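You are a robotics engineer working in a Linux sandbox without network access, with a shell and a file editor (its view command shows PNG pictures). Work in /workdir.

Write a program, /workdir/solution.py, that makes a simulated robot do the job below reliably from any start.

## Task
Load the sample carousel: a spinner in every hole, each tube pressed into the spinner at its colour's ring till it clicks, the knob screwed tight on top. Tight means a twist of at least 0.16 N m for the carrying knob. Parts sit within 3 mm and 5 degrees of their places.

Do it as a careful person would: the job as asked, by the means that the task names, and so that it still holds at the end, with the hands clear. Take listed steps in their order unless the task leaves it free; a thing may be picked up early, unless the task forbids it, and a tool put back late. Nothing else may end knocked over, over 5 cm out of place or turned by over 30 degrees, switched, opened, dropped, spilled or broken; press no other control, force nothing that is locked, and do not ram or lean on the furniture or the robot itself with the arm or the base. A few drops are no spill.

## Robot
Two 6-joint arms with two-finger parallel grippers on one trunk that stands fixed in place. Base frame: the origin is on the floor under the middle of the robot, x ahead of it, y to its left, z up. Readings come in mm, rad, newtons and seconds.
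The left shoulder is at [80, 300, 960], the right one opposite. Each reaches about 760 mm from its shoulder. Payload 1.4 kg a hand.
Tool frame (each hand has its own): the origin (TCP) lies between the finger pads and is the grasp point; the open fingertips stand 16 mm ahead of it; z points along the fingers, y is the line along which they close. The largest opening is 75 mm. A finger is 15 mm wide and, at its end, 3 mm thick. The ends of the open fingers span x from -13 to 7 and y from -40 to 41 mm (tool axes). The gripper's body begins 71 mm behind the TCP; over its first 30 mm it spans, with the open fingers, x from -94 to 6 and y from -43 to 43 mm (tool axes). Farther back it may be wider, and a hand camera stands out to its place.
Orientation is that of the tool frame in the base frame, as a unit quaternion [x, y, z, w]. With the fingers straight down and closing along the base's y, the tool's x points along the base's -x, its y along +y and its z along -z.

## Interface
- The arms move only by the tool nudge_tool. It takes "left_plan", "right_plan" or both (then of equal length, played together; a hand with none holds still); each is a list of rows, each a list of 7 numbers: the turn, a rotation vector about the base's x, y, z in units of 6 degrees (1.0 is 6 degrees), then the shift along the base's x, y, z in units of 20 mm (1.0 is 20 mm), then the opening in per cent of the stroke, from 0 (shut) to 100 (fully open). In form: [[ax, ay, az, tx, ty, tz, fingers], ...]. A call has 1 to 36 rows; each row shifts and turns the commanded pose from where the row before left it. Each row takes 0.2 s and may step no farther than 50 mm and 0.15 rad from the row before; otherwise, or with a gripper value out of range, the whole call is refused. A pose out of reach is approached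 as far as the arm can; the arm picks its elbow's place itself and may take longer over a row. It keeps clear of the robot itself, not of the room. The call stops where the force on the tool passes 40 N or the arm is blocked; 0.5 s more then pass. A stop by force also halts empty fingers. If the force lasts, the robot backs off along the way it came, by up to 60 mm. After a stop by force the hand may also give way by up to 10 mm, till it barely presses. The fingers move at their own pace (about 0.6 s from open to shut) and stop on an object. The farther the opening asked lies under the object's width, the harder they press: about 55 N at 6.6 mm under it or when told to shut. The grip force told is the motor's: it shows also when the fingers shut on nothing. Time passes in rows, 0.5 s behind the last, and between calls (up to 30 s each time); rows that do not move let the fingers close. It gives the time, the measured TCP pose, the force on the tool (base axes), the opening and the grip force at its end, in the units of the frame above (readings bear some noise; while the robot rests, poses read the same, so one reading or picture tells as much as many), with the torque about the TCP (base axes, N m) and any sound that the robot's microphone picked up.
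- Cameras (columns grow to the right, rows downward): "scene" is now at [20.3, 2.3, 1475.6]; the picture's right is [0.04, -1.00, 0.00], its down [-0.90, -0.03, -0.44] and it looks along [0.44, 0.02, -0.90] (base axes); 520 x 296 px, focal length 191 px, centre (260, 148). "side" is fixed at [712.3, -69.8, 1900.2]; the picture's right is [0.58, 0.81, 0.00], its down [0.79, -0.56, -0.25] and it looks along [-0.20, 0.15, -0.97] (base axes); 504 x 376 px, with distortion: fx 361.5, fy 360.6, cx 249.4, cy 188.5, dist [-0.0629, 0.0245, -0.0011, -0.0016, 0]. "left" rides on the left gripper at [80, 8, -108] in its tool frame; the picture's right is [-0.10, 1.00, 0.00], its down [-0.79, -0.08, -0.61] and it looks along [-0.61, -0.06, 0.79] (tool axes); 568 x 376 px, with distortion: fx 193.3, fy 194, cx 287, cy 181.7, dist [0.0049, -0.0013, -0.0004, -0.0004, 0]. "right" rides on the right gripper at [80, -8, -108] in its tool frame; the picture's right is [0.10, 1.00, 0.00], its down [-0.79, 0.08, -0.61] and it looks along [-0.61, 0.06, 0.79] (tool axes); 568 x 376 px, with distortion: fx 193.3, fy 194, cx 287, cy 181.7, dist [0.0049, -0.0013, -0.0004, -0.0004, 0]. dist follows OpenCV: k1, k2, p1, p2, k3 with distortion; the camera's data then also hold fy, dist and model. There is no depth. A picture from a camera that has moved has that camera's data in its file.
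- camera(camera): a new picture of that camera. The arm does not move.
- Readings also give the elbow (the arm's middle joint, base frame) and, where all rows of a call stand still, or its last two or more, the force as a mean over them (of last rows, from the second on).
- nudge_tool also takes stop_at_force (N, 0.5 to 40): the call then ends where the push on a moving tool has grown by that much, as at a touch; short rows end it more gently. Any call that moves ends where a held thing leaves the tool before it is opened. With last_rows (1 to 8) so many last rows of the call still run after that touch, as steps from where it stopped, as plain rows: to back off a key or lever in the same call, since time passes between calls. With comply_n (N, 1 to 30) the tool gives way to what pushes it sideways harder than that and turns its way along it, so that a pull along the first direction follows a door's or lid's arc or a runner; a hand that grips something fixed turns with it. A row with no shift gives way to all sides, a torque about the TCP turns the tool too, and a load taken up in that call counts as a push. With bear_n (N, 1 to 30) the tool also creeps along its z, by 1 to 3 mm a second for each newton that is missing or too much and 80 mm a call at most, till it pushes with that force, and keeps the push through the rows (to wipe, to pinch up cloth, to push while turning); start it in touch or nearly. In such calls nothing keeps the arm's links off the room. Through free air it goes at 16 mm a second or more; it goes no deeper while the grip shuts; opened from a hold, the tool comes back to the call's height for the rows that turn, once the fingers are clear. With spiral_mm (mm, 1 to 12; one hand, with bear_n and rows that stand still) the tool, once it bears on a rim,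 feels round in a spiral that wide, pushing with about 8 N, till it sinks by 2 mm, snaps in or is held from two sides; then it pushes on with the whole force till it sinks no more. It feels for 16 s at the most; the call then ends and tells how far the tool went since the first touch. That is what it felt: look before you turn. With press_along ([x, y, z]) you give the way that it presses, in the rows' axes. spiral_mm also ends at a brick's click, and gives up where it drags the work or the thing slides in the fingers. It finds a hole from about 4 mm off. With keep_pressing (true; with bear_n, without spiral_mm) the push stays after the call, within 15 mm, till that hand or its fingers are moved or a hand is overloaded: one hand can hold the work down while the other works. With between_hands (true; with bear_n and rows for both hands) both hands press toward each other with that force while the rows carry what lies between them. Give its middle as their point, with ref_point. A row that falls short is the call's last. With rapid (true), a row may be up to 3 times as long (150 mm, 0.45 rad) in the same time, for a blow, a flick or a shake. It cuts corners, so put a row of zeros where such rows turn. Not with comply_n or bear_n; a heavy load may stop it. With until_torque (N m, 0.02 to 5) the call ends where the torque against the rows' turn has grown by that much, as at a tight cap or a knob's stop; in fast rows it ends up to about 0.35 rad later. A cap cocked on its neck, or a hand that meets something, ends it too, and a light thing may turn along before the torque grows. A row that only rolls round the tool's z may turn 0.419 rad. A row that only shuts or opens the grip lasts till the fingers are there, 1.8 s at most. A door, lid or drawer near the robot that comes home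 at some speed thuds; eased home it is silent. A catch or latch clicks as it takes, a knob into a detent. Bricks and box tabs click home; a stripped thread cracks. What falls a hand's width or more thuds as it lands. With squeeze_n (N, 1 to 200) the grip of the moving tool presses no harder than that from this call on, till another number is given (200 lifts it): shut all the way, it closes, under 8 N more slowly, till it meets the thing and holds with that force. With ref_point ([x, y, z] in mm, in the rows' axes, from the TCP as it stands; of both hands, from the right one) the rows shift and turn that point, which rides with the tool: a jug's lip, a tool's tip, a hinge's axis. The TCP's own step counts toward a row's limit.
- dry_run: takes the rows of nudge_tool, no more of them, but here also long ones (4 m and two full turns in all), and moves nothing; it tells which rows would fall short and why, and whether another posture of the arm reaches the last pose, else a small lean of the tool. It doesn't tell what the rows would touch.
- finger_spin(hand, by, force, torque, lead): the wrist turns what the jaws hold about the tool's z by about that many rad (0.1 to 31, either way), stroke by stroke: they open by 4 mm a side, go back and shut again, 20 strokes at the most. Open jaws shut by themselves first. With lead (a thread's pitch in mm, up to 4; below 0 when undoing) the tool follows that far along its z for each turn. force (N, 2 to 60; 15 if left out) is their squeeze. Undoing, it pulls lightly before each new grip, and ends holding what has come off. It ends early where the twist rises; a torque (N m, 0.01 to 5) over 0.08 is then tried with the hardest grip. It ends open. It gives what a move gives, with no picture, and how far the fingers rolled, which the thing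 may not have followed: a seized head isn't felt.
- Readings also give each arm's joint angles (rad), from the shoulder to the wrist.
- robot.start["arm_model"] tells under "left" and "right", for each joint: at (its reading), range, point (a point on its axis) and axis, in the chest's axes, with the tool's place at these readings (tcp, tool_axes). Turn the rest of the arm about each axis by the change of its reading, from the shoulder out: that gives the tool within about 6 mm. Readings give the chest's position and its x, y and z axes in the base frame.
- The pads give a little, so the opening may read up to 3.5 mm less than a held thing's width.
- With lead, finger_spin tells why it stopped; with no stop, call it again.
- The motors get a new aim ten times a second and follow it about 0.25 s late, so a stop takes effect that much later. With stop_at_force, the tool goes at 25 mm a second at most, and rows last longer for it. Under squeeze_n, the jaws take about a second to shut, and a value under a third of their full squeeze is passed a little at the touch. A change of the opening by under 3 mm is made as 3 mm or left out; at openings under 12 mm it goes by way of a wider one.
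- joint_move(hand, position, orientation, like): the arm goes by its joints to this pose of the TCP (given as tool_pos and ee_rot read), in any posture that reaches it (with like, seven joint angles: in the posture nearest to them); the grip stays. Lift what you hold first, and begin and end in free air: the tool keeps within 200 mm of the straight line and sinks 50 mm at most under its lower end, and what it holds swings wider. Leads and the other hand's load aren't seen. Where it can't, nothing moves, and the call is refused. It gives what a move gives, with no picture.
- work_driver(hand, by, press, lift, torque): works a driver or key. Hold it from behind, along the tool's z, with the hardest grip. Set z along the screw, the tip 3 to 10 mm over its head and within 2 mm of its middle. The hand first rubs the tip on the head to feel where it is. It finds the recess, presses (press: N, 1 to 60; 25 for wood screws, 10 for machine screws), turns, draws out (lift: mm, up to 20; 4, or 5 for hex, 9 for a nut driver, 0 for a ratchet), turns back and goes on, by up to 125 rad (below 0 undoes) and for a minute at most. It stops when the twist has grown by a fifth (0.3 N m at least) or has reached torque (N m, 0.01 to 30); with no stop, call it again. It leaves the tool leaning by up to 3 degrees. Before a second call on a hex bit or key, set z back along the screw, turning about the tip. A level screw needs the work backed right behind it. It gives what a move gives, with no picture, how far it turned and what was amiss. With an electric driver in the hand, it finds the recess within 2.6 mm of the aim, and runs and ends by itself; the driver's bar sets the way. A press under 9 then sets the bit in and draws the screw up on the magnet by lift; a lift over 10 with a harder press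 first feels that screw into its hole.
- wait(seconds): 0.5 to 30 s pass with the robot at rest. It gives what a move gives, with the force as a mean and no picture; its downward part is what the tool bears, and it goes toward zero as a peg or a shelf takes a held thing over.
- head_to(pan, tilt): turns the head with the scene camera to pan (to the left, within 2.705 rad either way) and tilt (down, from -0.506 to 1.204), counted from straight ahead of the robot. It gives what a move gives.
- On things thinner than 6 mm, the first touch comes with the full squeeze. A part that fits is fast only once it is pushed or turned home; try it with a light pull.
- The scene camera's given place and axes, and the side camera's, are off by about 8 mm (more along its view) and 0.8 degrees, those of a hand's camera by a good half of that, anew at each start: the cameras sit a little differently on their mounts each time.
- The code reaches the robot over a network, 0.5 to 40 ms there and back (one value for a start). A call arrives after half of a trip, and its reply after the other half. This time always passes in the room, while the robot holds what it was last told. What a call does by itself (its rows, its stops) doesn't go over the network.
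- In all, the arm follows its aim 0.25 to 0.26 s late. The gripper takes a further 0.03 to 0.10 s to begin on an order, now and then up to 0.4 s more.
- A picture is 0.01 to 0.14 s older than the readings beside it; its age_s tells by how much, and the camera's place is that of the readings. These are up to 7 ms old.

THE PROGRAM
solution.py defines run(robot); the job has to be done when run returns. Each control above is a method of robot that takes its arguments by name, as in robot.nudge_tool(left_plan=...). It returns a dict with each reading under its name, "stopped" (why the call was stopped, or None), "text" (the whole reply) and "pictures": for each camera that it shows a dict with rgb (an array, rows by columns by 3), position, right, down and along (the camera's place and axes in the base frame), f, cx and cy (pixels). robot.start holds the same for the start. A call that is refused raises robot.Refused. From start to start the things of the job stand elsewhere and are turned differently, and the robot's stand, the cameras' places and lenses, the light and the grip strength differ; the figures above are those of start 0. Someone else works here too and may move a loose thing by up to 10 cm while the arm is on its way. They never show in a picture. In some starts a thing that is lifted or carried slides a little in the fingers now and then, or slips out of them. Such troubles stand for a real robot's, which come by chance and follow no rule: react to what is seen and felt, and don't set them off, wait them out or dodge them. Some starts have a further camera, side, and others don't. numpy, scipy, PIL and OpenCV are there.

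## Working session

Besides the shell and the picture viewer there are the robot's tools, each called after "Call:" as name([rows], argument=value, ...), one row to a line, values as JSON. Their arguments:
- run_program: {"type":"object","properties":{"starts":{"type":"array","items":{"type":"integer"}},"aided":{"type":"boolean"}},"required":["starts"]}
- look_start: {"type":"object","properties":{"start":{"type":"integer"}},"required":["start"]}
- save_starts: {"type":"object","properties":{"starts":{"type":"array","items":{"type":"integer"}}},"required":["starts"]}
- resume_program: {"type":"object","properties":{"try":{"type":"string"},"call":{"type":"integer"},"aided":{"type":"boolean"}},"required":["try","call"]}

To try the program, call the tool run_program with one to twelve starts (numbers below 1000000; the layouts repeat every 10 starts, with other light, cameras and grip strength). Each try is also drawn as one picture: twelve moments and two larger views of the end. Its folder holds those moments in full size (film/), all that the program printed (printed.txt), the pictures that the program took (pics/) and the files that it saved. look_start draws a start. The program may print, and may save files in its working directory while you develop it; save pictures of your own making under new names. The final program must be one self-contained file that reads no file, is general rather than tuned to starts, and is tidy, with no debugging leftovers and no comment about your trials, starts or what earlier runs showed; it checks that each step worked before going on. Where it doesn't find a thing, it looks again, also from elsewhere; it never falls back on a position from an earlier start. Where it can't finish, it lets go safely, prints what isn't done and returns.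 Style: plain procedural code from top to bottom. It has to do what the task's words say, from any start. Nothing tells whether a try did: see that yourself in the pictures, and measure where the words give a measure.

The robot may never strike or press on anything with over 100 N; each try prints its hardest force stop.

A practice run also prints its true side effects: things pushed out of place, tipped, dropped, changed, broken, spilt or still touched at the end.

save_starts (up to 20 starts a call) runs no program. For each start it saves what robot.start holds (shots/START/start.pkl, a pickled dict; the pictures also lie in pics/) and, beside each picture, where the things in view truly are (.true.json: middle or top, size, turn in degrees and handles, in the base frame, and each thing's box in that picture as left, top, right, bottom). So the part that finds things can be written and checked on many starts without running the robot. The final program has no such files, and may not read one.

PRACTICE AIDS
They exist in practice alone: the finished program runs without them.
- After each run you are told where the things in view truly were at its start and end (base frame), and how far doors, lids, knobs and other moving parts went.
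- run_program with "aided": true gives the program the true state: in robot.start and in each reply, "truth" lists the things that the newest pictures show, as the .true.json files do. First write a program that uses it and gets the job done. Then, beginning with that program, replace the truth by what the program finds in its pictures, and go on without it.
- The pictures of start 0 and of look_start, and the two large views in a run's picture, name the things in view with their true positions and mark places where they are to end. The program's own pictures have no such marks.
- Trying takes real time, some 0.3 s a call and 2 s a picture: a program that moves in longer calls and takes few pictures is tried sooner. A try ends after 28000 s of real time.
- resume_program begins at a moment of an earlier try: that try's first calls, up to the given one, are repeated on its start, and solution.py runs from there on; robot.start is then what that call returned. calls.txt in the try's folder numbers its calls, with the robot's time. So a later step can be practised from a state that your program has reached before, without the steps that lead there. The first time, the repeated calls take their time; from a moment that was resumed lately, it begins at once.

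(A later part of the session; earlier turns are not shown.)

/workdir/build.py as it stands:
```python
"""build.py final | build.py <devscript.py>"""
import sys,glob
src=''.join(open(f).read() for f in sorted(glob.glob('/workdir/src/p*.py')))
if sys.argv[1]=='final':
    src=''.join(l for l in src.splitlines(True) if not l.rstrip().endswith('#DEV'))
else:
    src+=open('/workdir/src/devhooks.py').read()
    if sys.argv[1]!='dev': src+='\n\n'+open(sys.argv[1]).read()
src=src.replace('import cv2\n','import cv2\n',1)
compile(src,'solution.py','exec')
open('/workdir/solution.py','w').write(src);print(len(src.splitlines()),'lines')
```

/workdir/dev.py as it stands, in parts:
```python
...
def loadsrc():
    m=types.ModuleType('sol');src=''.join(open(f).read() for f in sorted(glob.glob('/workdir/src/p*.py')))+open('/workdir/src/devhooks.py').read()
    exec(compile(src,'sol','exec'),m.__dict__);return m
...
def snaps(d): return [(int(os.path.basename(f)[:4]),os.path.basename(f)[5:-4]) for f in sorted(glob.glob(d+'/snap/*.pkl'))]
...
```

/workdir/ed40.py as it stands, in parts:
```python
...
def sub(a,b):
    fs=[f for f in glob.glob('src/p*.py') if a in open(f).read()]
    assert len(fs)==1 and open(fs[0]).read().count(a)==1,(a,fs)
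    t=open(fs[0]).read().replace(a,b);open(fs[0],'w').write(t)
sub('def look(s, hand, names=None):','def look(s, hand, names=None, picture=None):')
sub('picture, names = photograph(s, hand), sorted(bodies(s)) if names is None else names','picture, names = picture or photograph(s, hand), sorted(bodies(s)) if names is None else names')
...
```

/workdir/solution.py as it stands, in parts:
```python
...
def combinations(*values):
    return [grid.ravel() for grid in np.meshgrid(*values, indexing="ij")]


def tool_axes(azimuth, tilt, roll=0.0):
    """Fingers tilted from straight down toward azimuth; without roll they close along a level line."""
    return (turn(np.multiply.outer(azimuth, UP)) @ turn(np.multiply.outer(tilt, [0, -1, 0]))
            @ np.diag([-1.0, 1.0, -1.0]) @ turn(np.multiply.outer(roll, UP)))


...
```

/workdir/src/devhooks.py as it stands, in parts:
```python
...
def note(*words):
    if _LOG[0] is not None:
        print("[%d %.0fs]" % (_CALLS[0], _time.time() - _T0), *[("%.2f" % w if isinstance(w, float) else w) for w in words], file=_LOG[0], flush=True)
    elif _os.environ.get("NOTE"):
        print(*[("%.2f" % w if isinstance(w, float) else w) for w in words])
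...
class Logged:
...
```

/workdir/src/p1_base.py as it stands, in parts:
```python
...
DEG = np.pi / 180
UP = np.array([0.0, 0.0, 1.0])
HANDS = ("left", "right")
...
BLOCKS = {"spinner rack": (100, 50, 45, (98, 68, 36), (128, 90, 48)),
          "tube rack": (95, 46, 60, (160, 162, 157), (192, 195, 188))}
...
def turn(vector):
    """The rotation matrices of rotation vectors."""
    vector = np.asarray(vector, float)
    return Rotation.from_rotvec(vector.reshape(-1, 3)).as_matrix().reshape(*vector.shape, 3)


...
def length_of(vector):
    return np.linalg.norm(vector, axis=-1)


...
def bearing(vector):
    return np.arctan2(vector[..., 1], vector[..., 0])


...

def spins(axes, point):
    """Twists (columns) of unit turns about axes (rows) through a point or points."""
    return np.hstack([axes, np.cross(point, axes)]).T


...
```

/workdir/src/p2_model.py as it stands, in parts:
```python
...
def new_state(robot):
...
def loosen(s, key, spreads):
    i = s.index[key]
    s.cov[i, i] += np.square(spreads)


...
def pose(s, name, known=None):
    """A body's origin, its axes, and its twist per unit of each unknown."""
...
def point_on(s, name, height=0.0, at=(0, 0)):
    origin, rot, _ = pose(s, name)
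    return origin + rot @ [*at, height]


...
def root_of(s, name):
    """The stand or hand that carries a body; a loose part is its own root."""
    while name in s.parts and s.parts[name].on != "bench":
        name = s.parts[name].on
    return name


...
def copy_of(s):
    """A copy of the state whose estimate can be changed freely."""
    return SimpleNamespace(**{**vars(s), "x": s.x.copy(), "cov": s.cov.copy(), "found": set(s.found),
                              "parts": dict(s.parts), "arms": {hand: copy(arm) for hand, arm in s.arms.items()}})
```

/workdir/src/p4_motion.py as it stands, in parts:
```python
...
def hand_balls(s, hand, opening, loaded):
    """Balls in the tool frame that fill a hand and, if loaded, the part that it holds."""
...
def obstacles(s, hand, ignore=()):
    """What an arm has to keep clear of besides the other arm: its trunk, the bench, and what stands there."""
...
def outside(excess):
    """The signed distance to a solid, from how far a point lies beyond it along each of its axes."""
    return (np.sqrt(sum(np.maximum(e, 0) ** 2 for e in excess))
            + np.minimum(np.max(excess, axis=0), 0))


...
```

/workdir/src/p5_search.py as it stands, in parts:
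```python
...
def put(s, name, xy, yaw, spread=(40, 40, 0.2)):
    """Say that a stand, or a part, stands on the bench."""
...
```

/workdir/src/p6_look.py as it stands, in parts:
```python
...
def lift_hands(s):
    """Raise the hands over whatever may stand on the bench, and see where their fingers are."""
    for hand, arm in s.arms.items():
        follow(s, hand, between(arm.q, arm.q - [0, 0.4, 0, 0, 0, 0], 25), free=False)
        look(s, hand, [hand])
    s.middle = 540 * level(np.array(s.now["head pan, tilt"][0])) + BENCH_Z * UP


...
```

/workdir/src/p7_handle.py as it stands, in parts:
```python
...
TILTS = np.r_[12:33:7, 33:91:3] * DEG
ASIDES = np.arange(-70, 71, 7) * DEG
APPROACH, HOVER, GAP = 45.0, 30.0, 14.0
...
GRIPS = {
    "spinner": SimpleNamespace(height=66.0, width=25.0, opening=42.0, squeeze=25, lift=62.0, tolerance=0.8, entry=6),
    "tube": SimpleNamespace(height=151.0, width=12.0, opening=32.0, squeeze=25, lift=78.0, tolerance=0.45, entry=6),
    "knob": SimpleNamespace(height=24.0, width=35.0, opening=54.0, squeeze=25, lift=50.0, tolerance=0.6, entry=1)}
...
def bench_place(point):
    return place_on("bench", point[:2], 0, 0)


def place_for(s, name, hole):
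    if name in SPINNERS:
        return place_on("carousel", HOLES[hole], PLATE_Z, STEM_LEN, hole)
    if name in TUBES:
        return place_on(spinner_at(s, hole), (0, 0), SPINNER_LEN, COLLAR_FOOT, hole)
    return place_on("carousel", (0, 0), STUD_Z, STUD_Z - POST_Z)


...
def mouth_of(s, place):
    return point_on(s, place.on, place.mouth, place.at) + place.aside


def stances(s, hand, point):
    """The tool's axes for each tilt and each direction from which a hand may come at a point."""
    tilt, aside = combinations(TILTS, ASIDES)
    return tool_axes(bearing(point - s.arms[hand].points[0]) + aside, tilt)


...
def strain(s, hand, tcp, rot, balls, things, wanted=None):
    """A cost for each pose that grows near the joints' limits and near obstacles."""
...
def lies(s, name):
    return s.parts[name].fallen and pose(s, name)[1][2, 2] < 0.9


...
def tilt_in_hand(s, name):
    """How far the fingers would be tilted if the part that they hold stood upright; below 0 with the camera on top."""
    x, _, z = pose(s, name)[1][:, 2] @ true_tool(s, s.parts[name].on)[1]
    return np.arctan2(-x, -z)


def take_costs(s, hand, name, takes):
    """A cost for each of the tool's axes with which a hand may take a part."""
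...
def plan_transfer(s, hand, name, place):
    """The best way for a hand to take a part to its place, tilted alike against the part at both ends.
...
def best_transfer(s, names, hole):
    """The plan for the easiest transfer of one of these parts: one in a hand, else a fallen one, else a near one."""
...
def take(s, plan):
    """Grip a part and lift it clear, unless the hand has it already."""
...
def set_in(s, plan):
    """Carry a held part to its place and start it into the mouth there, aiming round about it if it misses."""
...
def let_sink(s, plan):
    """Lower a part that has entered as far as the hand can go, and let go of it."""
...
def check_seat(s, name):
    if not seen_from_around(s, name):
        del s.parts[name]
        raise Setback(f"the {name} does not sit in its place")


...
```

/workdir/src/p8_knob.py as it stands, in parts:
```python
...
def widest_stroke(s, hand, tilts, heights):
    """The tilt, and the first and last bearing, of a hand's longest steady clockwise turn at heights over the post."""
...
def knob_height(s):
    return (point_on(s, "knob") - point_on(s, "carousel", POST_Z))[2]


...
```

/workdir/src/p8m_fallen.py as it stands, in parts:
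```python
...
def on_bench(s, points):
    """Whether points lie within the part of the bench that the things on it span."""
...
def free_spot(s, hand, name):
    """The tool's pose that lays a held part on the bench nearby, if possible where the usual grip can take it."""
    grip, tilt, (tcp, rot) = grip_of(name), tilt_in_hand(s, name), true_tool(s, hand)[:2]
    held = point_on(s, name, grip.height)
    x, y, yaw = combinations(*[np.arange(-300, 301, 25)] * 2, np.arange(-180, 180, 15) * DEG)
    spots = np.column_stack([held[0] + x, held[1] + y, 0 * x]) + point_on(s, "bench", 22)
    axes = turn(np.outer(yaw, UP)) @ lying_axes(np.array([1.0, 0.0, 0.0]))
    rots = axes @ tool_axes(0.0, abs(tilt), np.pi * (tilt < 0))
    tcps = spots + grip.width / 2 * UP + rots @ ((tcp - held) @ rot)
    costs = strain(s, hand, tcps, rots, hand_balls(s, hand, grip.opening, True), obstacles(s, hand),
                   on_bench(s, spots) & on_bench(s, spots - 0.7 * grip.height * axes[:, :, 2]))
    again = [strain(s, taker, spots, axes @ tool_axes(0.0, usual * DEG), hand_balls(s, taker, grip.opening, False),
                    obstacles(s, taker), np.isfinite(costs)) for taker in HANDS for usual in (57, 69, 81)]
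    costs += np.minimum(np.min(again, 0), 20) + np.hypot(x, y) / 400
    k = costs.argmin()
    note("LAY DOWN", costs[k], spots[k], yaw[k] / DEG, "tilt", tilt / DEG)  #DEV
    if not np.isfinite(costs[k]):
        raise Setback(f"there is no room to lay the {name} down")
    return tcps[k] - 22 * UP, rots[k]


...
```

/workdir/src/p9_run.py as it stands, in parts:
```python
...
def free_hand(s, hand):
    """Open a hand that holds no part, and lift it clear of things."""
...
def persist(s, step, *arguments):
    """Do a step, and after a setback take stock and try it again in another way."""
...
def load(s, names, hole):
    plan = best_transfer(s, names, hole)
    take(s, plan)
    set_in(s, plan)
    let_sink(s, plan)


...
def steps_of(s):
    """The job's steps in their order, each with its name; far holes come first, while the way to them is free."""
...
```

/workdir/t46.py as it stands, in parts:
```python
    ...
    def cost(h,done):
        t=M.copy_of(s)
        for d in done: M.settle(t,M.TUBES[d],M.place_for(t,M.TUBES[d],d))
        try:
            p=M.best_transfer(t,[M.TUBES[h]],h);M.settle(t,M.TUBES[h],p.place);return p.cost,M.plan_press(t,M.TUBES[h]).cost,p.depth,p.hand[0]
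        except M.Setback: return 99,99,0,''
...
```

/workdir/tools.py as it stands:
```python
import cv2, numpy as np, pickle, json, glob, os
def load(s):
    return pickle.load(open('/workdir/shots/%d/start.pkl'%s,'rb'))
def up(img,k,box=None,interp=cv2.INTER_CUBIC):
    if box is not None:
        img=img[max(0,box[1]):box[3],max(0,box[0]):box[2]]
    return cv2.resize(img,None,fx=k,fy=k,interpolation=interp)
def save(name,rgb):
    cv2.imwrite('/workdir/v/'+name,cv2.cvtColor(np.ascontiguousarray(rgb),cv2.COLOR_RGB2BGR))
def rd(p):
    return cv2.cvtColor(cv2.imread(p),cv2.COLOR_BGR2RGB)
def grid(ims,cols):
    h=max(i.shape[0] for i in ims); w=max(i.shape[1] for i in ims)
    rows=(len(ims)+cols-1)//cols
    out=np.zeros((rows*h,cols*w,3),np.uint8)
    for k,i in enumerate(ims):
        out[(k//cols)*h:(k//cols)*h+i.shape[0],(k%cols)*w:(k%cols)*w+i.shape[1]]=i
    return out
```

```bash
cd /workdir; sed -n 819,905p solution.py; grep -n "^GRIPS" -A8 solution.py; grep -E "TAKE|PLAN|plan" runs/037_start109/log.txt | grep -i knob | cut -c1-200; ls runs/037_start109/snap | grep -v "left\|right" | tr '\n' ' '
```

```text
def hand_balls(s, hand, opening, loaded):
    """Balls in the tool frame that fill a hand and, if loaded, the part that it holds."""
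    finger = FINGER_BALLS + [0, opening / 2, 0, 0]
    balls = [finger, finger * [1, -1, 1, 1], BODY_BALLS,
             [CAMERA_BALL * [1, np.sign(s.arms[hand].eye[1]), 1, 1]]]
    tcp, rot = true_tool(s, hand)[:2]
    for name in carried_by(s, hand) if loaded else []:
        origin, axes, _ = pose(s, name)
        for low, high, radius in CYLINDERS_FOR_CLEARANCE[kind_of(name)]:
            for height in np.arange(low + min(radius, 5), high, 12):
                balls.append([[*(origin + height * axes[:, 2] - tcp) @ rot, radius]])
    return np.vstack(balls)


def arm_balls(s, hand, q, balls):
    """The centres and radii of the balls that fill a whole arm, at each row of joint angles."""
    tcp, rot, axes, points, _ = true_tool(s, hand, np.atleast_2d(q))
    start, end = arm_nodes(tcp, rot, axes, points)[:, ARM_BALLS[:, :2].T.astype(int)].swapaxes(0, 1)
    centres = [tcp[:, None] + balls[:, :3] @ rot.swapaxes(1, 2), start + ARM_BALLS[:, 2:3] * (end - start)]
    return np.concatenate(centres, 1), np.concatenate([balls[:, 3], ARM_BALLS[:, 3]])


def arm_gap(s, hand, q, postures=None):
    """The room to spare between the arms at each row of joint angles, up to 40; links need more of it than hands.

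    The other arm counts where it is, or else in each of the given postures.
    """
    sides = []
    for which, angles in ((hand, q), (other(hand), s.arms[other(hand)].q if postures is None else postures)):
        centres, radii = arm_balls(s, which, np.array(angles), hand_balls(s, which, s.arms[which].opening, True))
        radii[-len(ARM_BALLS):] += 6
        sides += [centres.reshape(-1, 3), np.tile(radii + 14, len(centres))]
    gaps = (cdist(sides[0], sides[2]) - sides[3]).min(1) - sides[1]
    return np.minimum(gaps.reshape(len(np.atleast_2d(q)), -1).min(1), 40)


def trunk_of(s, hand):
    """The robot's own body, as padded cylinders and boxes."""
    return SimpleNamespace(
        cylinders=[[0, 0, 700, *UP, 850, 55, 0], [*s.arms[hand].points[0] + [10, 0, -50], *UP, 100, 25, 35]],
        boxes=[(np.array([62.0, 0.0, 832.0]), np.eye(3), np.array([122.0, 428.0, 35.0]))], walls=[])


def obstacles(s, hand, ignore=()):
    """What an arm has to keep clear of besides the other arm: its trunk, the bench, and what stands there."""
    known, things = {}, trunk_of(s, hand)
    things.walls += [[*UP, -pose(s, "bench")[0][2]], *s.walls]
    for name in sorted(bodies(s) - set(ignore)):
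        origin, rot, _ = pose(s, name, known)
        if name in BLOCKS:
            half = np.array(BLOCKS[name][:3]) * [1, 1, 0.5]
            if name == "tube rack" and not s.parts.keys() & TUBES:
                half += [10, 10, 75]
            things.boxes.append((origin + half * UP, rot, half))
        elif root_of(s, name) not in HANDS:
            things.cylinders += [[*origin + low * rot[:, 2], *rot[:, 2], high - low, radius, 0]
                                 for low, high, radius in CYLINDERS_FOR_CLEARANCE[kind_of(name)]]
    return things


def outside(excess):
    """The signed distance to a solid, from how far a point lies beyond it along each of its axes."""
    return (np.sqrt(sum(np.maximum(e, 0) ** 2 for e in excess))
            + np.minimum(np.max(excess, axis=0), 0))


def clearance(s, hand, q, balls, things):
    """The least gap between the arm and the obstacles at each row of joint angles, up to 40."""
    centres, radii = arm_balls(s, hand, q, balls)
    gaps = np.full(centres.shape[:2], 40.0)
    for *normal, offset in things.walls:
        gaps = np.minimum(gaps, centres @ normal + offset - radii)
    for middle, rot, half in things.boxes:
        excess = np.abs((centres - middle) @ rot) - half
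        gaps = np.minimum(gaps, outside(np.moveaxis(excess, 2, 0)) - radii)
    low, high = centres.min((0, 1)) - 90, centres.max((0, 1)) + 90
    centres = centres.astype(np.float32)
    for row in np.array(things.cylinders, np.float32):
        axis, (length, radius, pad) = row[3:6], row[6:]
        middle, extent = row[:3] + axis * length / 2, np.abs(axis) * length / 2 + radius + pad
        if (middle + extent > low).all() and (middle - extent < high).all():
            off = centres - middle
            along = off @ axis
            across = np.sqrt(np.maximum(np.einsum("nki,nki->nk", off, off) - along ** 2, 0))
            gaps = np.minimum(gaps, outside([across - radius, np.abs(along) - length / 2]) - pad - radii)
    return gaps.min(1)

1550:GRIPS = {
1551-    "spinner": SimpleNamespace(height=66.0, width=25.0, opening=42.0, squeeze=25, lift=62.0, tolerance=0.8, entry=6),
1552-    "tube": SimpleNamespace(height=151.0, width=12.0, opening=32.0, squeeze=25, lift=78.0, tolerance=0.45, entry=6),
1553-    "knob": SimpleNamespace(height=24.0, width=35.0, opening=54.0, squeeze=25, lift=50.0, tolerance=0.6, entry=1)}
1554-
1555-
1556-def sort_of(name):
1557-    return "tube" if name in TUBES else kind_of(name)
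1558-
[690 2482s] PLAN knob to None left cost 0.80 tilt 19.00 depth 6.40
0010_scene.pkl 0016_scene.pkl 0075_done.pkl 0104_done.pkl 0132_done.pkl 0163_done.pkl 0194_done.pkl 0222_done.pkl 0249_done.pkl 0276_done.pkl 0330_done.pkl 0342_done.pkl 0387_done.pkl 0397_done.pkl 0437_done.pkl 0447_done.pkl 0486_done.pkl 0496_done.pkl 0538_done.pkl 0548_done.pkl 0584_done.pkl 0594_done.pkl 0636_done.pkl 0648_done.pkl 0680_done.pkl 0690_done.pkl 0722_done.pkl 0926_done.pkl 
```

```bash
cd /workdir; cat > kn.py <<'E'
from dev import *
M=loadsrc();D=M.DEG
def state(x,y,yaw=None,d='runs/037_start109',call=690):
    s=types.SimpleNamespace(**pickle.load(open(d+'/snap/%04d_done.pkl'%call,'rb')));s.robot=None;s.barred=False;s.dragged=0;s.tried=[]
    i=s.index['carousel'];s.x[i[:2]]+=[x,y]
    if yaw: s.x[i[2]]+=yaw*D
    return s
if __name__=='__main__':
  for dx,dy in ((0,0),(18,-67)):
    s=state(dx,dy,-7 if dx else 0)
    k,c=M.point_on(s,'knob'),M.point_on(s,'carousel');print('knob',k,'carousel',c,'dist',M.length_of(k-c),'rack',M.point_on(s,'tube rack'),M.point_on(s,'spinner rack'))
    for hand in M.HANDS:
        takes=M.stances(s,hand,M.point_on(s,'knob',24));cost=M.take_costs(s,hand,'knob',takes).reshape(len(M.TILTS),-1)
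        print(hand,'take',cost.min(1));print('  aside',np.round(M.ASIDES[cost.argmin(1)]/D))
        place=M.place_for(s,'knob',None);mouth=M.mouth_of(s,place);puts=M.stances(s,hand,mouth)
        h=M.strain(s,hand,mouth+(24+30)*M.UP,puts,M.hand_balls(s,hand,54,False),M.obstacles(s,hand,['knob']))+M.strain(s,hand,mouth+20*M.UP,puts,M.hand_balls(s,hand,49,False),M.obstacles(s,hand,['knob']))
        print('  put',h.reshape(len(M.TILTS),-1).min(1));print('  plan',M.plan_transfer(s,hand,'knob',place).cost)
    print(M.TILTS/D)
  print(M.CYLINDERS_FOR_CLEARANCE,M.CAMERA_BALL,M.BODY_BALLS,M.FINGER_BALLS)
E
python kn.py; python - <<'E'
from PIL import Image
import glob,os
a=Image.open(sorted(glob.glob('/workdir/runs/040_start139/film/*.png'))[-1]);print(a.size)
w,h=a.size
b=a.crop((int(w*.35),int(h*.25),int(w*.8),int(h*.8)));b=b.resize((b.width*3,b.height*3),Image.BICUBIC);b.save('/tmp/k139.png')
E
```

```text
knob [264.37 284.2  739.98] carousel [369.36 429.26 740.01] dist 179.0657839207663 rack [465.18 165.67 740.01] [208.53 640.58 740.01]
left take [0.48 0.55  inf  inf  inf  inf  inf  inf  inf  inf  inf  inf  inf  inf  inf  inf  inf  inf  inf  inf  inf  inf  inf]
  aside [-56. -63. -70. -70. -70. -70. -70. -70. -70. -70. -70. -70. -70. -70. -70. -70. -70. -70. -70. -70. -70. -70. -70.]
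  put [0.   0.   0.   0.   0.   0.   0.   0.   0.   0.   0.   0.   0.   0.   0.   0.02 0.08 0.2  0.36 0.62 2.45  inf  inf]
  plan 0.7995849790641412
right take [ inf  inf  inf  inf 0.43 0.37 0.32 0.27 0.22 0.18  inf  inf  inf  inf  inf  inf  inf  inf  inf  inf  inf  inf  inf]
  aside [-70. -70. -70. -70.   0.   7.   7.   7.   7.   7. -70. -70. -70. -70. -70. -70. -70. -70. -70. -70. -70. -70. -70.]
  put [inf inf inf inf inf inf inf inf inf inf inf inf inf inf inf inf inf inf inf inf inf inf inf]
  plan inf
[12. 19. 26. 33. 36. 39. 42. 45. 48. 51. 54. 57. 60. 63. 66. 69. 72. 75. 78. 81. 84. 87. 90.]
knob [264.37 284.2  739.98] carousel [387.36 362.26 740.01] dist 145.67064312637197 rack [465.18 165.67 740.01] [208.53 640.58 740.01]
left take [inf inf inf inf inf inf inf inf inf inf inf inf inf inf inf inf inf inf inf inf inf inf inf]
  aside [-70. -70. -70. -70. -70. -70. -70. -70. -70. -70. -70. -70. -70. -70. -70. -70. -70. -70. -70. -70. -70. -70. -70.]
  put [0.   0.   0.   0.   0.   0.   0.   0.   0.   0.   0.   0.   0.   0.   0.   0.03 0.09 0.22 0.38 0.64 2.47  inf  inf]
  plan inf
right take [ inf  inf  inf  inf  inf  inf  inf  inf  inf 2.71  inf  inf  inf  inf  inf  inf  inf  inf  inf  inf  inf  inf  inf]
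  aside [-70. -70. -70. -70. -70. -70. -70. -70. -70.   0. -70. -70. -70. -70. -70. -70. -70. -70. -70. -70. -70. -70. -70.]
  put [ inf  inf  inf  inf  inf  inf  inf  inf  inf  inf  inf  inf  inf  inf  inf  inf  inf  inf 0.55 0.21 1.86  inf  inf]
  plan inf
[12. 19. 26. 33. 36. 39. 42. 45. 48. 51. 54. 57. 60. 63. 66. 69. 72. 75. 78. 81. 84. 87. 90.]
{'carousel': [(0, 7, 101), (0, 188.0, 26), (188.0, 198.0, 4), (124.0, 136.0, 104)], 'spinner': [(0, 52.0, 8.7), (52.0, 74.0, 12.5)], 'knob': [(0, 15, 11), (15, 30.0, 18)], 'red tube': [(0, 181.0, 4), (142.0, 158.0, 6)], 'blue tube': [(0, 181.0, 4), (142.0, 158.0, 6)], 'yellow tube': [(0, 181.0, 4), (142.0, 158.0, 6)], 'green tube': [(0, 181.0, 4), (142.0, 158.0, 6)], 'white tube': [(0, 181.0, 4), (142.0, 158.0, 6)], 'purple tube': [(0, 181.0, 4), (142.0, 158.0, 6)], 'orange tube': [(0, 181.0, 4), (142.0, 158.0, 6)], 'black tube': [(0, 181.0, 4), (142.0, 158.0, 6)]} [  88.    8. -119.   21.] [[ -15.  -24.  -78.   22.]
 [ -15.   24.  -78.   22.]
 [ -44.  -24.  -78.   22.]
 [ -44.   24.  -78.   22.]
 [ -72.  -24.  -78.   22.]
 [ -72.   24.  -78.   22.]
 [  -6.  -34.  -74.   14.]
 [  -6.    0.  -74.   14.]
 [  -6.   34.  -74.   14.]
 [ -81.  -34.  -74.   14.]
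 [ -81.    0.  -74.   14.]
 [ -81.   34.  -74.   14.]
 [ -44.    0. -110.   34.]
 [ -44.    0. -140.   36.]
 [ -44.    0. -170.   42.]
 [   0.    0. -119.    7.]
 [  20.    0. -119.    7.]
 [  40.    0. -119.    7.]
 [  58.    0. -119.    7.]] [[  5.    1.5  13.5   2. ]
 [  4.5   2.    6.    2.5]
 [  4.    3.   -2.    3. ]
 [  3.5   3.5 -10.    3.5]
 [  2.    5.  -19.    5. ]
 [  0.    7.5 -30.    7. ]
 [ -2.   10.  -42.   10. ]
 [ -3.   11.  -58.   12. ]
 [ -4.    1.5  13.5   2. ]
 [-12.    2.5   3.    3.5]
 [-23.    4.  -10.    5. ]
 [-18.    6.  -24.    6. ]
 [-37.    7.  -26.    8. ]
 [-24.   10.  -44.   11. ]
 [-54.   10.  -42.   11. ]
 [-79.   11.  -56.   13. ]]
(640, 400)
```

View /tmp/k139.png

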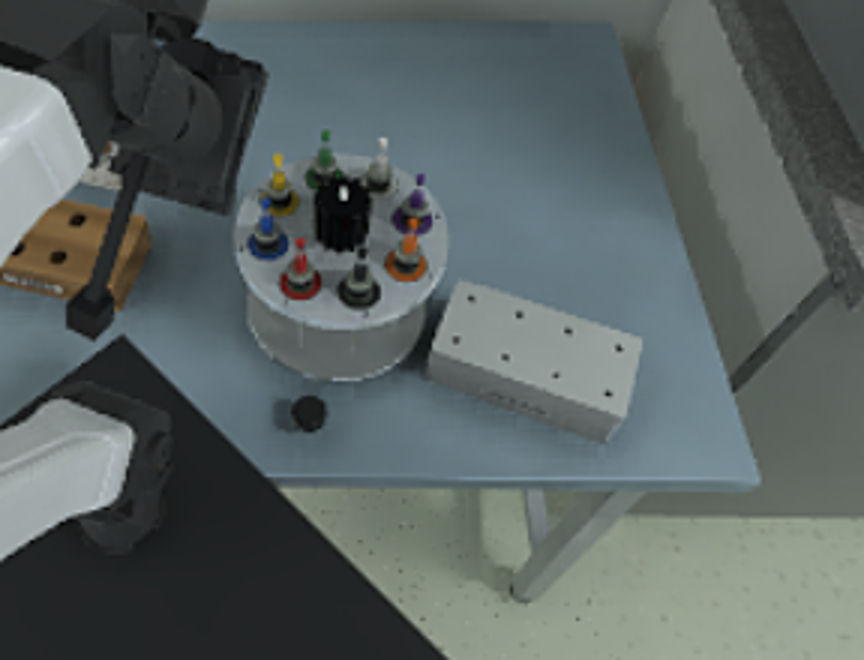

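```bash
cd /workdir; sed -n 149,158p solution.py; cat > kn2.py <<'E'
from kn import *
s=state(18,-67,-7)
B=np.arange(0,360,6)*D;T=np.arange(0,61,4)*D
for hand in M.HANDS:
  for roll in (0,np.pi):
    t,b=M.combinations(T,B);t0=time.time()
    c=M.take_costs(s,hand,'knob',M.tool_axes(b,t,roll)).reshape(len(T),-1)
    print(hand,int(roll),'%.1fs'%(time.time()-t0),' '.join('%d:%.1f@%d(%d)'%(round(x/D),r.min(),round(B[r.argmin()]/D),np.isfinite(r).sum()) for x,r in zip(T,c) if np.isfinite(r.min())))
print(s.arms['left'].low/D,s.arms['left'].high/D)
E
python kn2.py; sed -n 1788,1961p solution.py; head -30 mock.py
```

```text
def combinations(*values):
    return [grid.ravel() for grid in np.meshgrid(*values, indexing="ij")]


def tool_axes(azimuth, tilt, roll=0.0):
    """Fingers tilted from straight down toward azimuth; without roll they close along a level line."""
    return (turn(np.multiply.outer(azimuth, UP)) @ turn(np.multiply.outer(tilt, [0, -1, 0]))
            @ np.diag([-1.0, 1.0, -1.0]) @ turn(np.multiply.outer(roll, UP)))


left 0 0.1s 
left 3 0.2s 8:2.6@96(1) 12:0.9@96(4) 16:0.5@90(5) 20:0.5@90(6) 24:0.5@96(6) 28:0.4@102(6) 32:0.4@102(7) 36:0.4@102(7) 40:2.2@108(7)
right 0 0.1s 52:2.1@72(1)
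right 3 0.1s 
[-148.    -88.     25.22  -88.      2.   -118.  ] [173. 118. 175.  88. 178. 118.]
def upright_at(s, hand, name, foot, rot):
    """The tool's pose, near the axes rot, that stands the part it holds upright on a point."""
    tcp, axes = true_tool(s, hand)[:2]
    origin, part_axes, _ = pose(s, name)
    rot = turn(np.cross(rot @ (part_axes[:, 2] @ axes), UP)) @ rot
    return foot + rot @ ((tcp - origin) @ axes), rot


def pose_over(s, plan, height):
    """The tool's pose that holds a plan's part upright at a height over its mouth."""
    return upright_at(s, plan.hand, plan.name, mouth_of(s, plan.place) + height * UP, plan.put)


def landing(s, plan):
    """How a held part would come down on its mouth if the shoulder alone lowered it.

    Tells the gap that is left, the joints' turn per mm down, the part's lean at the mouth, by how
    much its foot would miss, and how each joint moves that landing point.
    """
    axes, points = true_tool(s, plan.hand)[2:4]
    (foot, rot, _), mouth = pose(s, plan.name), mouth_of(s, plan.place)
    moves = np.cross(axes, foot - points)
    gap, slant = (foot - mouth)[2], moves[1] / moves[1, 2]
    swing = turn(-axes[1] * gap / moves[1, 2])
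    miss = points[1] + swing @ (foot - points[1]) - mouth
    return SimpleNamespace(gap=gap, per_mm=-np.eye(6)[1] / moves[1, 2], lean=length_of(swing[:2] @ rot[:, 2]),
                           miss=(miss - slant * miss[2])[:2], moves=(moves - np.outer(moves[:, 2], slant))[:, :2])


def steer(s, plan, tolerance):
    """Bring a held part's foot over its mouth by the wrist, in fading swings that beat its friction."""
    arm, wrist = s.arms[plan.hand], np.array([0, 0, 0, 1, 1, 0])
    swings = np.array([2.2, -2.1, 2, -1.9, 1.8, -1.7, 1.6, -1.5, 1.4, -1.3, 1.2, -1.1, 1, 0, 0])
    aim = np.where(wrist, arm.q + arm.lag.mean(0), arm.aim)
    for _ in range(4):
        down = landing(s, plan)
        if length_of(down.miss) < tolerance or down.gap < GAP - 7:
            break
        aim[3:5] += np.linalg.solve(down.moves[3:5].T, -down.miss)
        way = arm.way
        send(s, plan.hand, aim + np.outer(swings, wrist * np.diff(LAG, axis=0)[0] / 2))
        arm.way = np.where(wrist, way, arm.way)


def watch(s, plan):
    """Set the other hand's camera where it sees the mouth and the part, across the bearings that are shunned."""
    name, watcher, mouth = plan.name, other(plan.hand), mouth_of(s, plan.place)
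    busy = [joints_for(s, plan.hand, *pose_over(s, plan, height))
            for height in (HOVER + 10, -plan.depth / 2, -plan.depth - 45)]
    rim = level(np.arange(6) * np.pi / 3) * 14 - (8 if name in TUBES else 0) * UP
    sights = mouth + np.vstack([rim, np.outer(np.linspace(0.1, 0.85, 5) * grip_of(name).height, UP)])
    plan.side = take_view(s, watcher, mouth + 15 * UP, sights, [160, 190, 225, 270, 320, 390, 470],
                          [22, 14, 30, 38, 46], plan.shunned, [*busy, *plan.later, s.arms[plan.hand].q],
                          [name, plan.place.on] if name in TUBES else [name])


def line_up(s, plan):
    """Watch a held part and move it till it stands upright just over its mouth; tells how far off it was at first.

    Where a tube's glass does not show, the watcher moves to another side.
    """
    hand, name, tolerance = plan.hand, plan.name, grip_of(plan.name).tolerance
    misses, unseen = [], 0
    for attempt in range(14):
        check_grip(s, hand, name)
        loosen(s, name, [0.2, 0.05, 0.2, 0.002, 0.003])
        look(s, hand)
        unseen = unseen + 1 if expect(s, other(hand), plan.place.on).get("glass") == (1, 0) else 0
        down = landing(s, plan)
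        miss = length_of(down.miss)
        if not unseen:
            misses.append(miss)
            if miss < (1.4 + 0.07 * attempt) * tolerance and 2 < down.gap < GAP + 9 and down.lean < 2.4 * DEG:
                return misses[0]
        if miss > 5 or not GAP - 5 < down.gap < GAP + 8 or down.lean > 1.8 * DEG:
            poised = joints_for(s, hand, *pose_over(s, plan, 0)) - GAP * down.per_mm
            glide(s, hand, *true_tool(s, hand, poised)[:2])
        steer(s, plan, tolerance)
        if unseen and unseen % 2 == 0:
            plan.shunned.append(plan.side)
            watch(s, plan)
    raise Setback(f"the {name} could not be lined up")


def cross_check(s, plan):
    """Line a part up from other sides, till one of them agrees with the one before."""
    for _ in range(4):
        plan.shunned[0] = plan.side
        watch(s, plan)
        if line_up(s, plan) < 3:
            return
        loosen(s, plan.name, SLIDE)
    raise Setback(f"the views of the {plan.name} do not agree")


def foot_in(s, plan):
    """Look with both hands where a held part's foot is, from its mouth and in its own axes."""
    loosen(s, plan.name, SLIDE / 2)
    look(s, plan.hand)
    look(s, other(plan.hand))
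    foot, axes, _ = pose(s, plan.name)
    return (foot - mouth_of(s, plan.place)) @ axes


def enter(s, plan):
    """Lower a lined-up part a little way into its mouth; tells whether it went in."""
    hand, grip, down = plan.hand, grip_of(plan.name), landing(s, plan)
    for _ in range(4):
        follow(s, hand, between(s.arms[hand].q, s.arms[hand].q + (down.gap + 5) * down.per_mm, 3), free=False)
        down = landing(s, plan)
        if down.gap < -1:
            break
        if length_of(down.miss) > 3 * grip.tolerance:
            return False
    for attempt in range(3):
        glide(s, hand, *pose_over(s, plan, -min(2 * grip.entry + 2, plan.depth)), step=4, free=False)
        along = foot_in(s, plan)
        if along[2] < -grip.entry and length_of(along[:2]) < 3.5:
            return True
        if length_of(along[:2]) > 3.5 or along[2] > -2 and attempt > 0:
            break
    return False


def set_in(s, plan):
    """Carry a held part to its place and start it into the mouth there, aiming round about it if it misses."""
    hand, name, place = plan.hand, plan.name, plan.place
    s.tried.append(((hand, "put"), plan.put))
    if place.on != "bench":
        expect(s, other(hand), place.on)
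    go_first(s, hand, joints_for(s, hand, *pose_over(s, plan, HOVER)))
    if place.on == "bench":
        return
    ahead = bearing(plan.put[:, 2])
    plan.shunned = [ahead]
    watch(s, plan)
    for attempt, aim in enumerate(AIMS):
        place.aside = turn(ahead * UP) @ [*aim, 0] * grip_of(name).tolerance
        loosen(s, name, SLIDE)
        line_up(s, plan)
        if attempt in ((0, 1, 4, 7) if name in TUBES else (1, 2, 6)):
            cross_check(s, plan)
        if enter(s, plan):
            return
        rise(s, hand, max(GAP - landing(s, plan).gap, 8))
    raise Setback(f"the {name} did not go in")


def let_sink(s, plan):
    """Lower a part that has entered as far as the hand can go, and let go of it."""
    hand, name, place = plan.hand, plan.name, plan.place
    with suppress(Setback):
        for _ in range(3):
            if landing(s, plan).gap > np.clip(0.2 * plan.depth, 0, 4) - plan.depth:
                glide(s, hand, *pose_over(s, plan, -plan.depth), step=5, free=False)
    set_fingers(s, hand, grip_of(name).width + 14)
    settle(s, name, place)
    rise(s, hand, 28)


def check_seat(s, name):
    if not seen_from_around(s, name):
        del s.parts[name]
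        raise Setback(f"the {name} does not sit in its place")


# ---------------------------------------------------------------- pressing a tube home

STIFFNESS = np.array([80.0, 80.0, 80.0, 10.0, 10.0, 10.0])
PRESS_FORCES = (11.5, 14, 17, 21)
# The heights at which a tube that stands in its spinner can be gripped, each with a cost.
PRESS_GRIPS = ((152.0, 0.0), (177.0, 0.7))


"offline logic test: ideal vision, backlash-type friction"
from t5 import *
import os
class Mock:
    class Refused(Exception): pass
    def __init__(m,s):
        m.s=s; m.start=s.now; m.q={h:s.arms[h].q.copy() for h in M.HANDS}; m.cmd={h:M.forward(s.arms[h],s.arms[h].q)[:2] for h in M.HANDS}
        m.open={h:75. for h in M.HANDS}; m.n=0; m.rows=0; m.turned=0; m.grip={h:None for h in M.HANDS}; m.mingap=99
    def reply(m,**k):
        m.n+=1;o=dict(text='',stopped=None,**k)
        for h in M.HANDS:
            o[h+'_joint angles']=np.insert(m.q[h],2,0); o[h+'_opening']=m.open[h]; o[h+'_grip_force']=0; o[h+'_ft_force']=[0,0,0]
            o[h+'_wrist_torque']=[0,0,0.4*(m.turned>5*6.28)]
        return o
    def joint_move(m,hand,position,like,orientation):
        m.cmd[hand]=M.forward(m.s.arms[hand],np.delete(like,2))[:2]; return m.reply()
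    def nudge_tool(m,left_plan=None,right_plan=None,**k):
        h='left' if left_plan else 'right';s=m.s;arm=s.arms[h];rows=np.array(left_plan or right_plan);m.rows+=len(rows)
        assert len(rows)<=36 and M.length_of(rows[:,3:6]).max()<=2.5 and M.length_of(rows[:,:3]).max()*6*M.DEG<=.15
        tcp,rot=m.cmd[h];extra={}
        for r in rows:
            tcp=tcp+20*r[3:6];rot=M.turn(r[:3]*6*M.DEG)@rot
            c=M.inverse(arm,tcp,rot)
            if M.length_of(M.forward(arm,c)[0]-tcp)>3: print('OUT OF REACH',h,tcp)
            m.cmd[h]=tcp,rot;lag=M.lag_at(types.SimpleNamespace(**{**vars(arm),'lag':M.LAG,'local_lag':0}),m.q[h])
            q=np.clip(m.q[h],c-lag[1],c-lag[0]);g=m.grip[h]
            if g and g in M.TUBES and s.parts[g].on in M.SPINNERS: extra['heard']='snap'
            elif g=='knob' and s.parts[g].on=='carousel':
                d=-M.wrap(M.bearing(M.forward(arm,q)[1][:,2])-M.bearing(M.forward(arm,m.q[h])[1][:,2]));m.turned+=d;m.q[h]=q
                s.x[s.index['knob'][2]]=max(-7.7,-m.turned/6.28*1.6)
```

```bash
cd /workdir; sed -n 2281,2289p solution.py; sed -n 1105,1112p solution.py; sed -n 375,381p solution.py; sed -n 1064,1087p solution.py; sed -n 1404,1418p solution.py; grep -n "def start_knob" -A18 src/p8_knob.py | cut -c1-150; grep -n "def put_back" -A16 src/p*.py | cut -c1-150
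```

```text
def on_bench(s, points):
    """Whether points lie within the part of the bench that the things on it span."""
    marks = [point_on(s, name, 0, corner[:2]) for name, (length, width, *_) in BLOCKS.items()
             for corner in box_corners((-length, -width, 0), (length, width, 0))]
    marks += [point_on(s, name) for name in bodies(s) if root_of(s, name) == name]
    sides = faces_of(np.array(marks)[:, :2])
    return (points[:, :2] @ sides[:, :2].T + sides[:, 2] < 20).all(1)


def put(s, name, xy, yaw, spread=(40, 40, 0.2)):
    """Say that a stand, or a part, stands on the bench."""
    if name in STANDS:
        reset(s, name, [*xy, yaw], spread)
        s.found.add(name)
    else:
        seat_part(s, name, "bench", [*xy, 0], [*spread[:2], 0.2, 0.004, 0.004])

def seat_part(s, name, on, at, spreads, pivot=0.0, axes=np.eye(3), slot=None):
    """Say that a part rests on a body, with the point `pivot` up its axis at `at` there."""
    s.parts[name] = SimpleNamespace(on=on, at=np.array(at, float), axes=axes, pivot=pivot, slot=slot, fallen=False)
    reset(s, name, 0, spreads)


def point_on(s, name, height=0.0, at=(0, 0)):
def rise(s, hand, height):
    """Lift a hand straight up by as much of a height as its arm reaches."""
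    tcp, rot = true_tool(s, hand)[:2]
    path = joints_for(s, hand, tcp + np.outer(np.linspace(0, height, int(height / 8) + 2)[1:], UP), rot)
    follow(s, hand, path[:max(np.cumprod(room_of(s.arms[hand], path) > -0.05).sum(), 1)], free=False)


def travel(s, hand, goal):
    """Go to a posture through free air, with the elbow kept bent so that it cannot snap through."""
    arm = s.arms[hand]
    goal = goal + max(arm.low[2] - goal[2], 0) * np.array([0, -0.5, 1, -0.5, 0, 0])
    for _ in range(2):
        if arm.calls > 8:
            retake_command(s, hand)
        path = route(s, hand, goal)
        if path is None:
            s.barred = True
            raise Setback(f"no free way for the {hand} arm")
        follow(s, hand, path)
        if effort(arm.q, goal) < 45:
            return
    raise Setback(f"the {hand} arm fell short of its goal")


def make_room(s, hand, postures):
    """Fold the other arm away if it stands near any of these postures of a hand."""
    if arm_gap(s, hand, postures).min() < 20:
        fold(s, other(hand), busy=postures)


def go_first(s, hand, goal):
    """Travel to a posture; the other arm gives way."""
    way = np.linspace(s.arms[hand].q, goal, 5)[1:]
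    make_room(s, hand, way)
    if route(s, hand, goal) is None:
        fold(s, other(hand), 0.4, way)
    travel(s, hand, goal)


88:def start_knob(s):
89-    """Set the knob on the stud and give it a first turn."""
90-    if s.parts["knob"].on != "carousel":
91-        plan = best_transfer(s, ["knob"], None)
92-        stroke = widest_stroke(s, plan.hand, [plan.tilt], (25, 66))
93-        sweep = 15 * DEG
94-        if stroke:
95-            sweep = 0.75 ** (1 + sum(what == "put" for (_, what), _ in s.tried)) * (stroke.first - stroke.last)
96-            plan.put = tool_axes(stroke.last + sweep, plan.tilt)
97-            plan.later = stroke_postures(s, stroke, 32, (stroke.last + sweep, stroke.last))
98-        take(s, plan)
99-        set_in(s, plan)
100-        seat_part(s, "knob", "carousel", [0, 0, STUD_Z - 2.5], [0.3, 0.3, 1.5, 0.01, 0.01])
101-        twist(s, plan.hand, sweep)
102-        rise(s, plan.hand, 25)
103-    check_seat(s, "knob")
104-
105-
106-def oversee(s, watcher, busy):
src/p9_run.py:54:def put_back(s, hand):
src/p9_run.py-55-    """Take the part in a hand back to where it came from, or else lay it on the bench."""
src/p9_run.py-56-    for name in carried_by(s, hand):
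src/p9_run.py-57-        plans = [plan_transfer(s, hand, name, place) for place in resting_places(s, name)]
src/p9_run.py-58-        plan = min(plans, key=lambda plan: plan.cost)
src/p9_run.py-59-        note("PUT BACK", name, plan.place.at, plan.cost, plan.tilt / DEG, plan.depth)  #DEV
src/p9_run.py-60-        if np.isfinite(plan.cost):
src/p9_run.py-61-            s.haunts[name] = s.haunts[name][0], plan.place
src/p9_run.py-62-            set_in(s, plan)
src/p9_run.py-63-            let_sink(s, plan)
src/p9_run.py-64-        else:
src/p9_run.py-65-            lay_down(s, hand, name)
src/p9_run.py-66-        check_seat(s, name)
src/p9_run.py-67-
src/p9_run.py-68-
src/p9_run.py-69-def recover(s):
src/p9_run.py-70-    """Get the hands free and apart, and find again what has been moved or has got away.
```

```bash
cd /workdir; cp -r src src_bak11; cat > ed41.py <<'E'
exec(open('ed40.py').read().split("sub('def look")[0])
sub('''def start_knob(s):
    """Set the knob on the stud and give it a first turn."""
    if s.parts["knob"].on != "carousel":
''','''def knob_cost(s):
    """How hard it is to bring the knob straight to the stud."""
    return min(plan_transfer(s, hand, "knob", place_for(s, "knob", None)).cost for hand in HANDS)


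def plan_standing(s, hand, tilt):
    """The best way for a hand, at a tilt, to stand the knob on a spot from which it can be brought to the stud."""
    grip, knob, azimuths = GRIPS["knob"], point_on(s, "knob"), np.arange(0, 360, 12) * DEG
    x, y, azimuth = combinations(*[np.arange(-360, 361, 30)] * 2, azimuths)
    spots = np.column_stack([knob[0] + x, knob[1] + y, 0 * x]) + point_on(s, "bench", grip.height)
    puts, balls, things = tilted(azimuth, tilt), hand_balls(s, hand, grip.opening, False), obstacles(s, hand, ["knob"])
    costs = strain(s, hand, spots, puts, balls, things,
                   on_bench(s, spots) & (length_of(spots - point_on(s, "carousel")) > 150))
    costs += 0.5 * strain(s, hand, spots + HOVER * UP, puts, balls, things, np.isfinite(costs)) + np.hypot(x, y) / 400
    plans = []
    for k in costs.reshape(-1, len(azimuths)).argmin(1) + np.arange(0, len(costs), len(azimuths)):
        if np.isfinite(costs[k]):
            moved = copy_of(s)
            put(moved, "knob", spots[k, :2], 0)
            plans.append(SimpleNamespace(hand=hand, name="knob", place=bench_place(spots[k]), put=puts[k], depth=0,
                                         tilt=tilt, cost=costs[k] + knob_cost(moved)))
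    return min(plans, key=lambda plan: plan.cost, default=SimpleNamespace(cost=np.inf))


def free_knob(s):
    """Take a knob that stands hemmed in, in any grip, and stand it on a better spot."""
    azimuth, tilt = combinations(np.arange(0, 360, 6) * DEG, np.arange(-54, 55, 4) * DEG)
    takes, plans = tilted(azimuth, tilt), []
    for hand in HANDS:
        costs = take_costs(s, hand, "knob", takes) + 0.5 * (np.abs(tilt) - 30 * DEG) ** 2
        for side in (tilt < 0, tilt > 0):
            k = np.where(side, costs, np.inf).argmin()
            if side[k] and np.isfinite(costs[k]):
                plan = plan_standing(s, hand, tilt[k])
                plan.take, plan.cost = takes[k], plan.cost + costs[k]
                plans.append(plan)
    plan = min(plans, key=lambda plan: plan.cost, default=None)
    if plan and plan.cost < knob_cost(s):
        note("FREE KNOB", plan.hand, plan.tilt / DEG, plan.place.at, plan.cost)  #DEV
        take(s, plan)
        set_in(s, plan)
        let_sink(s, plan)
        loosen(s, "knob", [3, 3, 0, 0, 0])
        check_seat(s, "knob")


def start_knob(s):
    """Set the knob on the stud and give it a first turn."""
    if s.parts["knob"].on == "bench" and not lies(s, "knob") and knob_cost(s) > 6:
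        free_knob(s)
    if s.parts["knob"].on != "carousel":
''')
sub('''def spins(''','''def tilted(azimuth, tilt):
    """The tool's axes for a tilt that is below 0 with the camera on top."""
    return tool_axes(azimuth, np.abs(tilt), np.pi * (tilt < 0))


def spins(''')
sub('rots = axes @ tool_axes(0.0, abs(tilt), np.pi * (tilt < 0))','rots = axes @ tilted(0.0, tilt)')
sub('''        plan = min(plans, key=lambda plan: plan.cost)
        note("PUT BACK"''','''        plan = min(plans, key=lambda plan: plan.cost)
        if name == "knob" and not np.isfinite(plan.cost):
            plan = plan_standing(s, hand, tilt_in_hand(s, name))
        note("PUT BACK"''')
sub('''note("PUT BACK", name, plan.place.at, plan.cost, plan.tilt / DEG, plan.depth)''','''note("PUT BACK", name, plan.cost)''')
sub('"""Take the part in a hand back to where it came from, or else lay it on the bench."""','"""Take the part in a hand back to where it came from, or else set it down on the bench."""')
E
python ed41.py; cat > kn3.py <<'E'
from kn import *
class Stop(Exception): pass
def fake(s,plan):
    raise Stop(plan)
M.take=fake
s=state(18,-67,-7);t0=time.time()
try: M.free_knob(s);print('none')
except Stop as e:
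    p=e.args[0];print(p.hand,p.tilt/D,p.place.at,p.cost,M.bearing(p.take[:,2])/D,M.bearing(p.put[:,2])/D,time.time()-t0)
E
python kn3.py; for d in runs/037_*; do echo $d $(grep "PLAN knob" $d/log.txt | head -1 | cut -c1-80); done
```

```text
left -34.0 [354.37 164.2 ] 1.5323870744373487 102.0 96.0 23.04331946372986
runs/037_start100 [856 2941s] PLAN knob to None left cost 0.11 tilt 51.00 depth 8.00
runs/037_start104 [781 2716s] PLAN knob to None left cost 0.29 tilt 51.00 depth 8.00
runs/037_start108 [755 2580s] PLAN knob to None left cost 0.14 tilt 51.00 depth 8.00
runs/037_start109 [690 2482s] PLAN knob to None left cost 0.80 tilt 19.00 depth 6.40
runs/037_start110 [767 2721s] PLAN knob to None left cost 0.10 tilt 51.00 depth 8.00
runs/037_start112 [750 2623s] PLAN knob to None left cost 0.46 tilt 51.00 depth 8.00
runs/037_start113 [746 2556s] PLAN knob to None left cost 0.11 tilt 51.00 depth 8.00
runs/037_start114 [759 2576s] PLAN knob to None left cost 0.28 tilt 51.00 depth 8.00
runs/037_start117 [756 2592s] PLAN knob to None left cost 0.22 tilt 51.00 depth 8.00
runs/037_start118 [736 2543s] PLAN knob to None left cost 0.15 tilt 51.00 depth 8.00
runs/037_start119 [676 2359s] PLAN knob to None left cost 0.80 tilt 19.00 depth 6.40
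runs/037_start120 [755 2568s] PLAN knob to None left cost 0.08 tilt 51.00 depth 8.00
```

```bash
cd /workdir; cat > x41.py <<'E'
_knob_cost = knob_cost
def run(robot):
    global knob_cost
    s = new_state(Logged(robot))
    try:
        lift_hands(s)
        persist(s, survey)
        for step in steps_of(s)[:2]:
            persist(s, *step[1:])
        home = point_on(s, "knob")
        note("KNOB COST", _knob_cost(s), home, point_on(s, "carousel"))
        knob_cost = lambda t: np.inf if length_of(point_on(t, "knob") - home) < 50 else _knob_cost(t)
        persist(s, start_knob)
        note("DONE", knob_height(s))
        for hand in HANDS:
            free_hand(s, hand); persist(s, fold, hand)
    except Exception as e:
        note("SETBACK", _tb.format_exc())
    print("".join(l[:130].rstrip() + "\n" for l in open("log.txt") if any(w in l for w in ("KNOB", "DONE", "etback", "SETBACK", "PLAN knob", "PUT BACK", "Error"))))
E
python build.py x41.py
cat > sweep.py <<'E'
from kn import *
import re
M.note=lambda *a,**k:None
class Stop(Exception): pass
def fake(s,plan): raise Stop(plan)
M.take=fake
rng=np.random.default_rng(int(sys.argv[1]))
def overlap(s):
    c=M.point_on(s,'carousel')
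    if M.length_of(c-M.point_on(s,'knob'))<101+18+8: return True
    for n,(l,w,*_) in M.BLOCKS.items():
        o,r,_=M.pose(s,n)
        if M.outside(np.abs((c-o)@r)[:2]-[l,w])<104+8: return True
    return False
for rep in range(6):
  for n in (109,100,104,108,112,113,117,119):
    d='runs/037_start%d'%n
    done=[c for c,t in snaps(d) if t=='done']
    while True:
        r,a=rng.uniform(50,100),rng.uniform(0,6.28);dx,dy=r*np.cos(a),r*np.sin(a)
        s=state(dx,dy,0,d,done[-3])
        if not overlap(s): break
    kc=M.knob_cost(s);relay=''
    if kc>6:
        try: M.free_knob(s);relay='NO RELAY'
        except Stop as e: relay='relay %.1f'%e.args[0].cost
    stroke=any(M.widest_stroke(s,h,M.TILTS[::2],(20,50)) for h in M.HANDS)
    s=state(dx,dy,0,d,done[7]);tc=[]
    for hole,name in enumerate(M.TUBES):
        try: tc.append(M.best_transfer(s,[name],hole).cost)
        except M.Setback: tc.append(np.inf)
    s=state(dx,dy,0,d,done[0]);sc=[]
    for name in [x for x in M.SPINNERS if M.root_of(s,x)!='carousel']:
        t=M.copy_of(s)
        for o in M.SPINNERS:
            if o!=name: t.parts.pop(o)
        hole=int(rng.integers(8))
        try: sc.append(M.best_transfer(t,[name],hole).cost)
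        except M.Setback: sc.append(np.inf)
    print(n,'%.0f,%.0f'%(dx,dy),'knob %.1f'%kc,relay,'' if stroke else 'NO STROKE','tubes max %.1f inf %d'%(max(tc),np.isinf(tc).sum()),'spinners max %.1f inf %d'%(max(sc),np.isinf(sc).sum()),flush=True)
E
(OMP_NUM_THREADS=1 nice python sweep.py 1 > sweep1.txt 2>&1 &) ; sleep 45; cat sweep1.txt
```

```text
2661 lines
109 72,-23 knob 0.7   tubes max 0.8 inf 0 spinners max 0.4 inf 0
100 76,13 knob 4.8   tubes max inf inf 3 spinners max inf inf 2
104 48,54 knob 2.1   tubes max inf inf 2 spinners max inf inf 1
```

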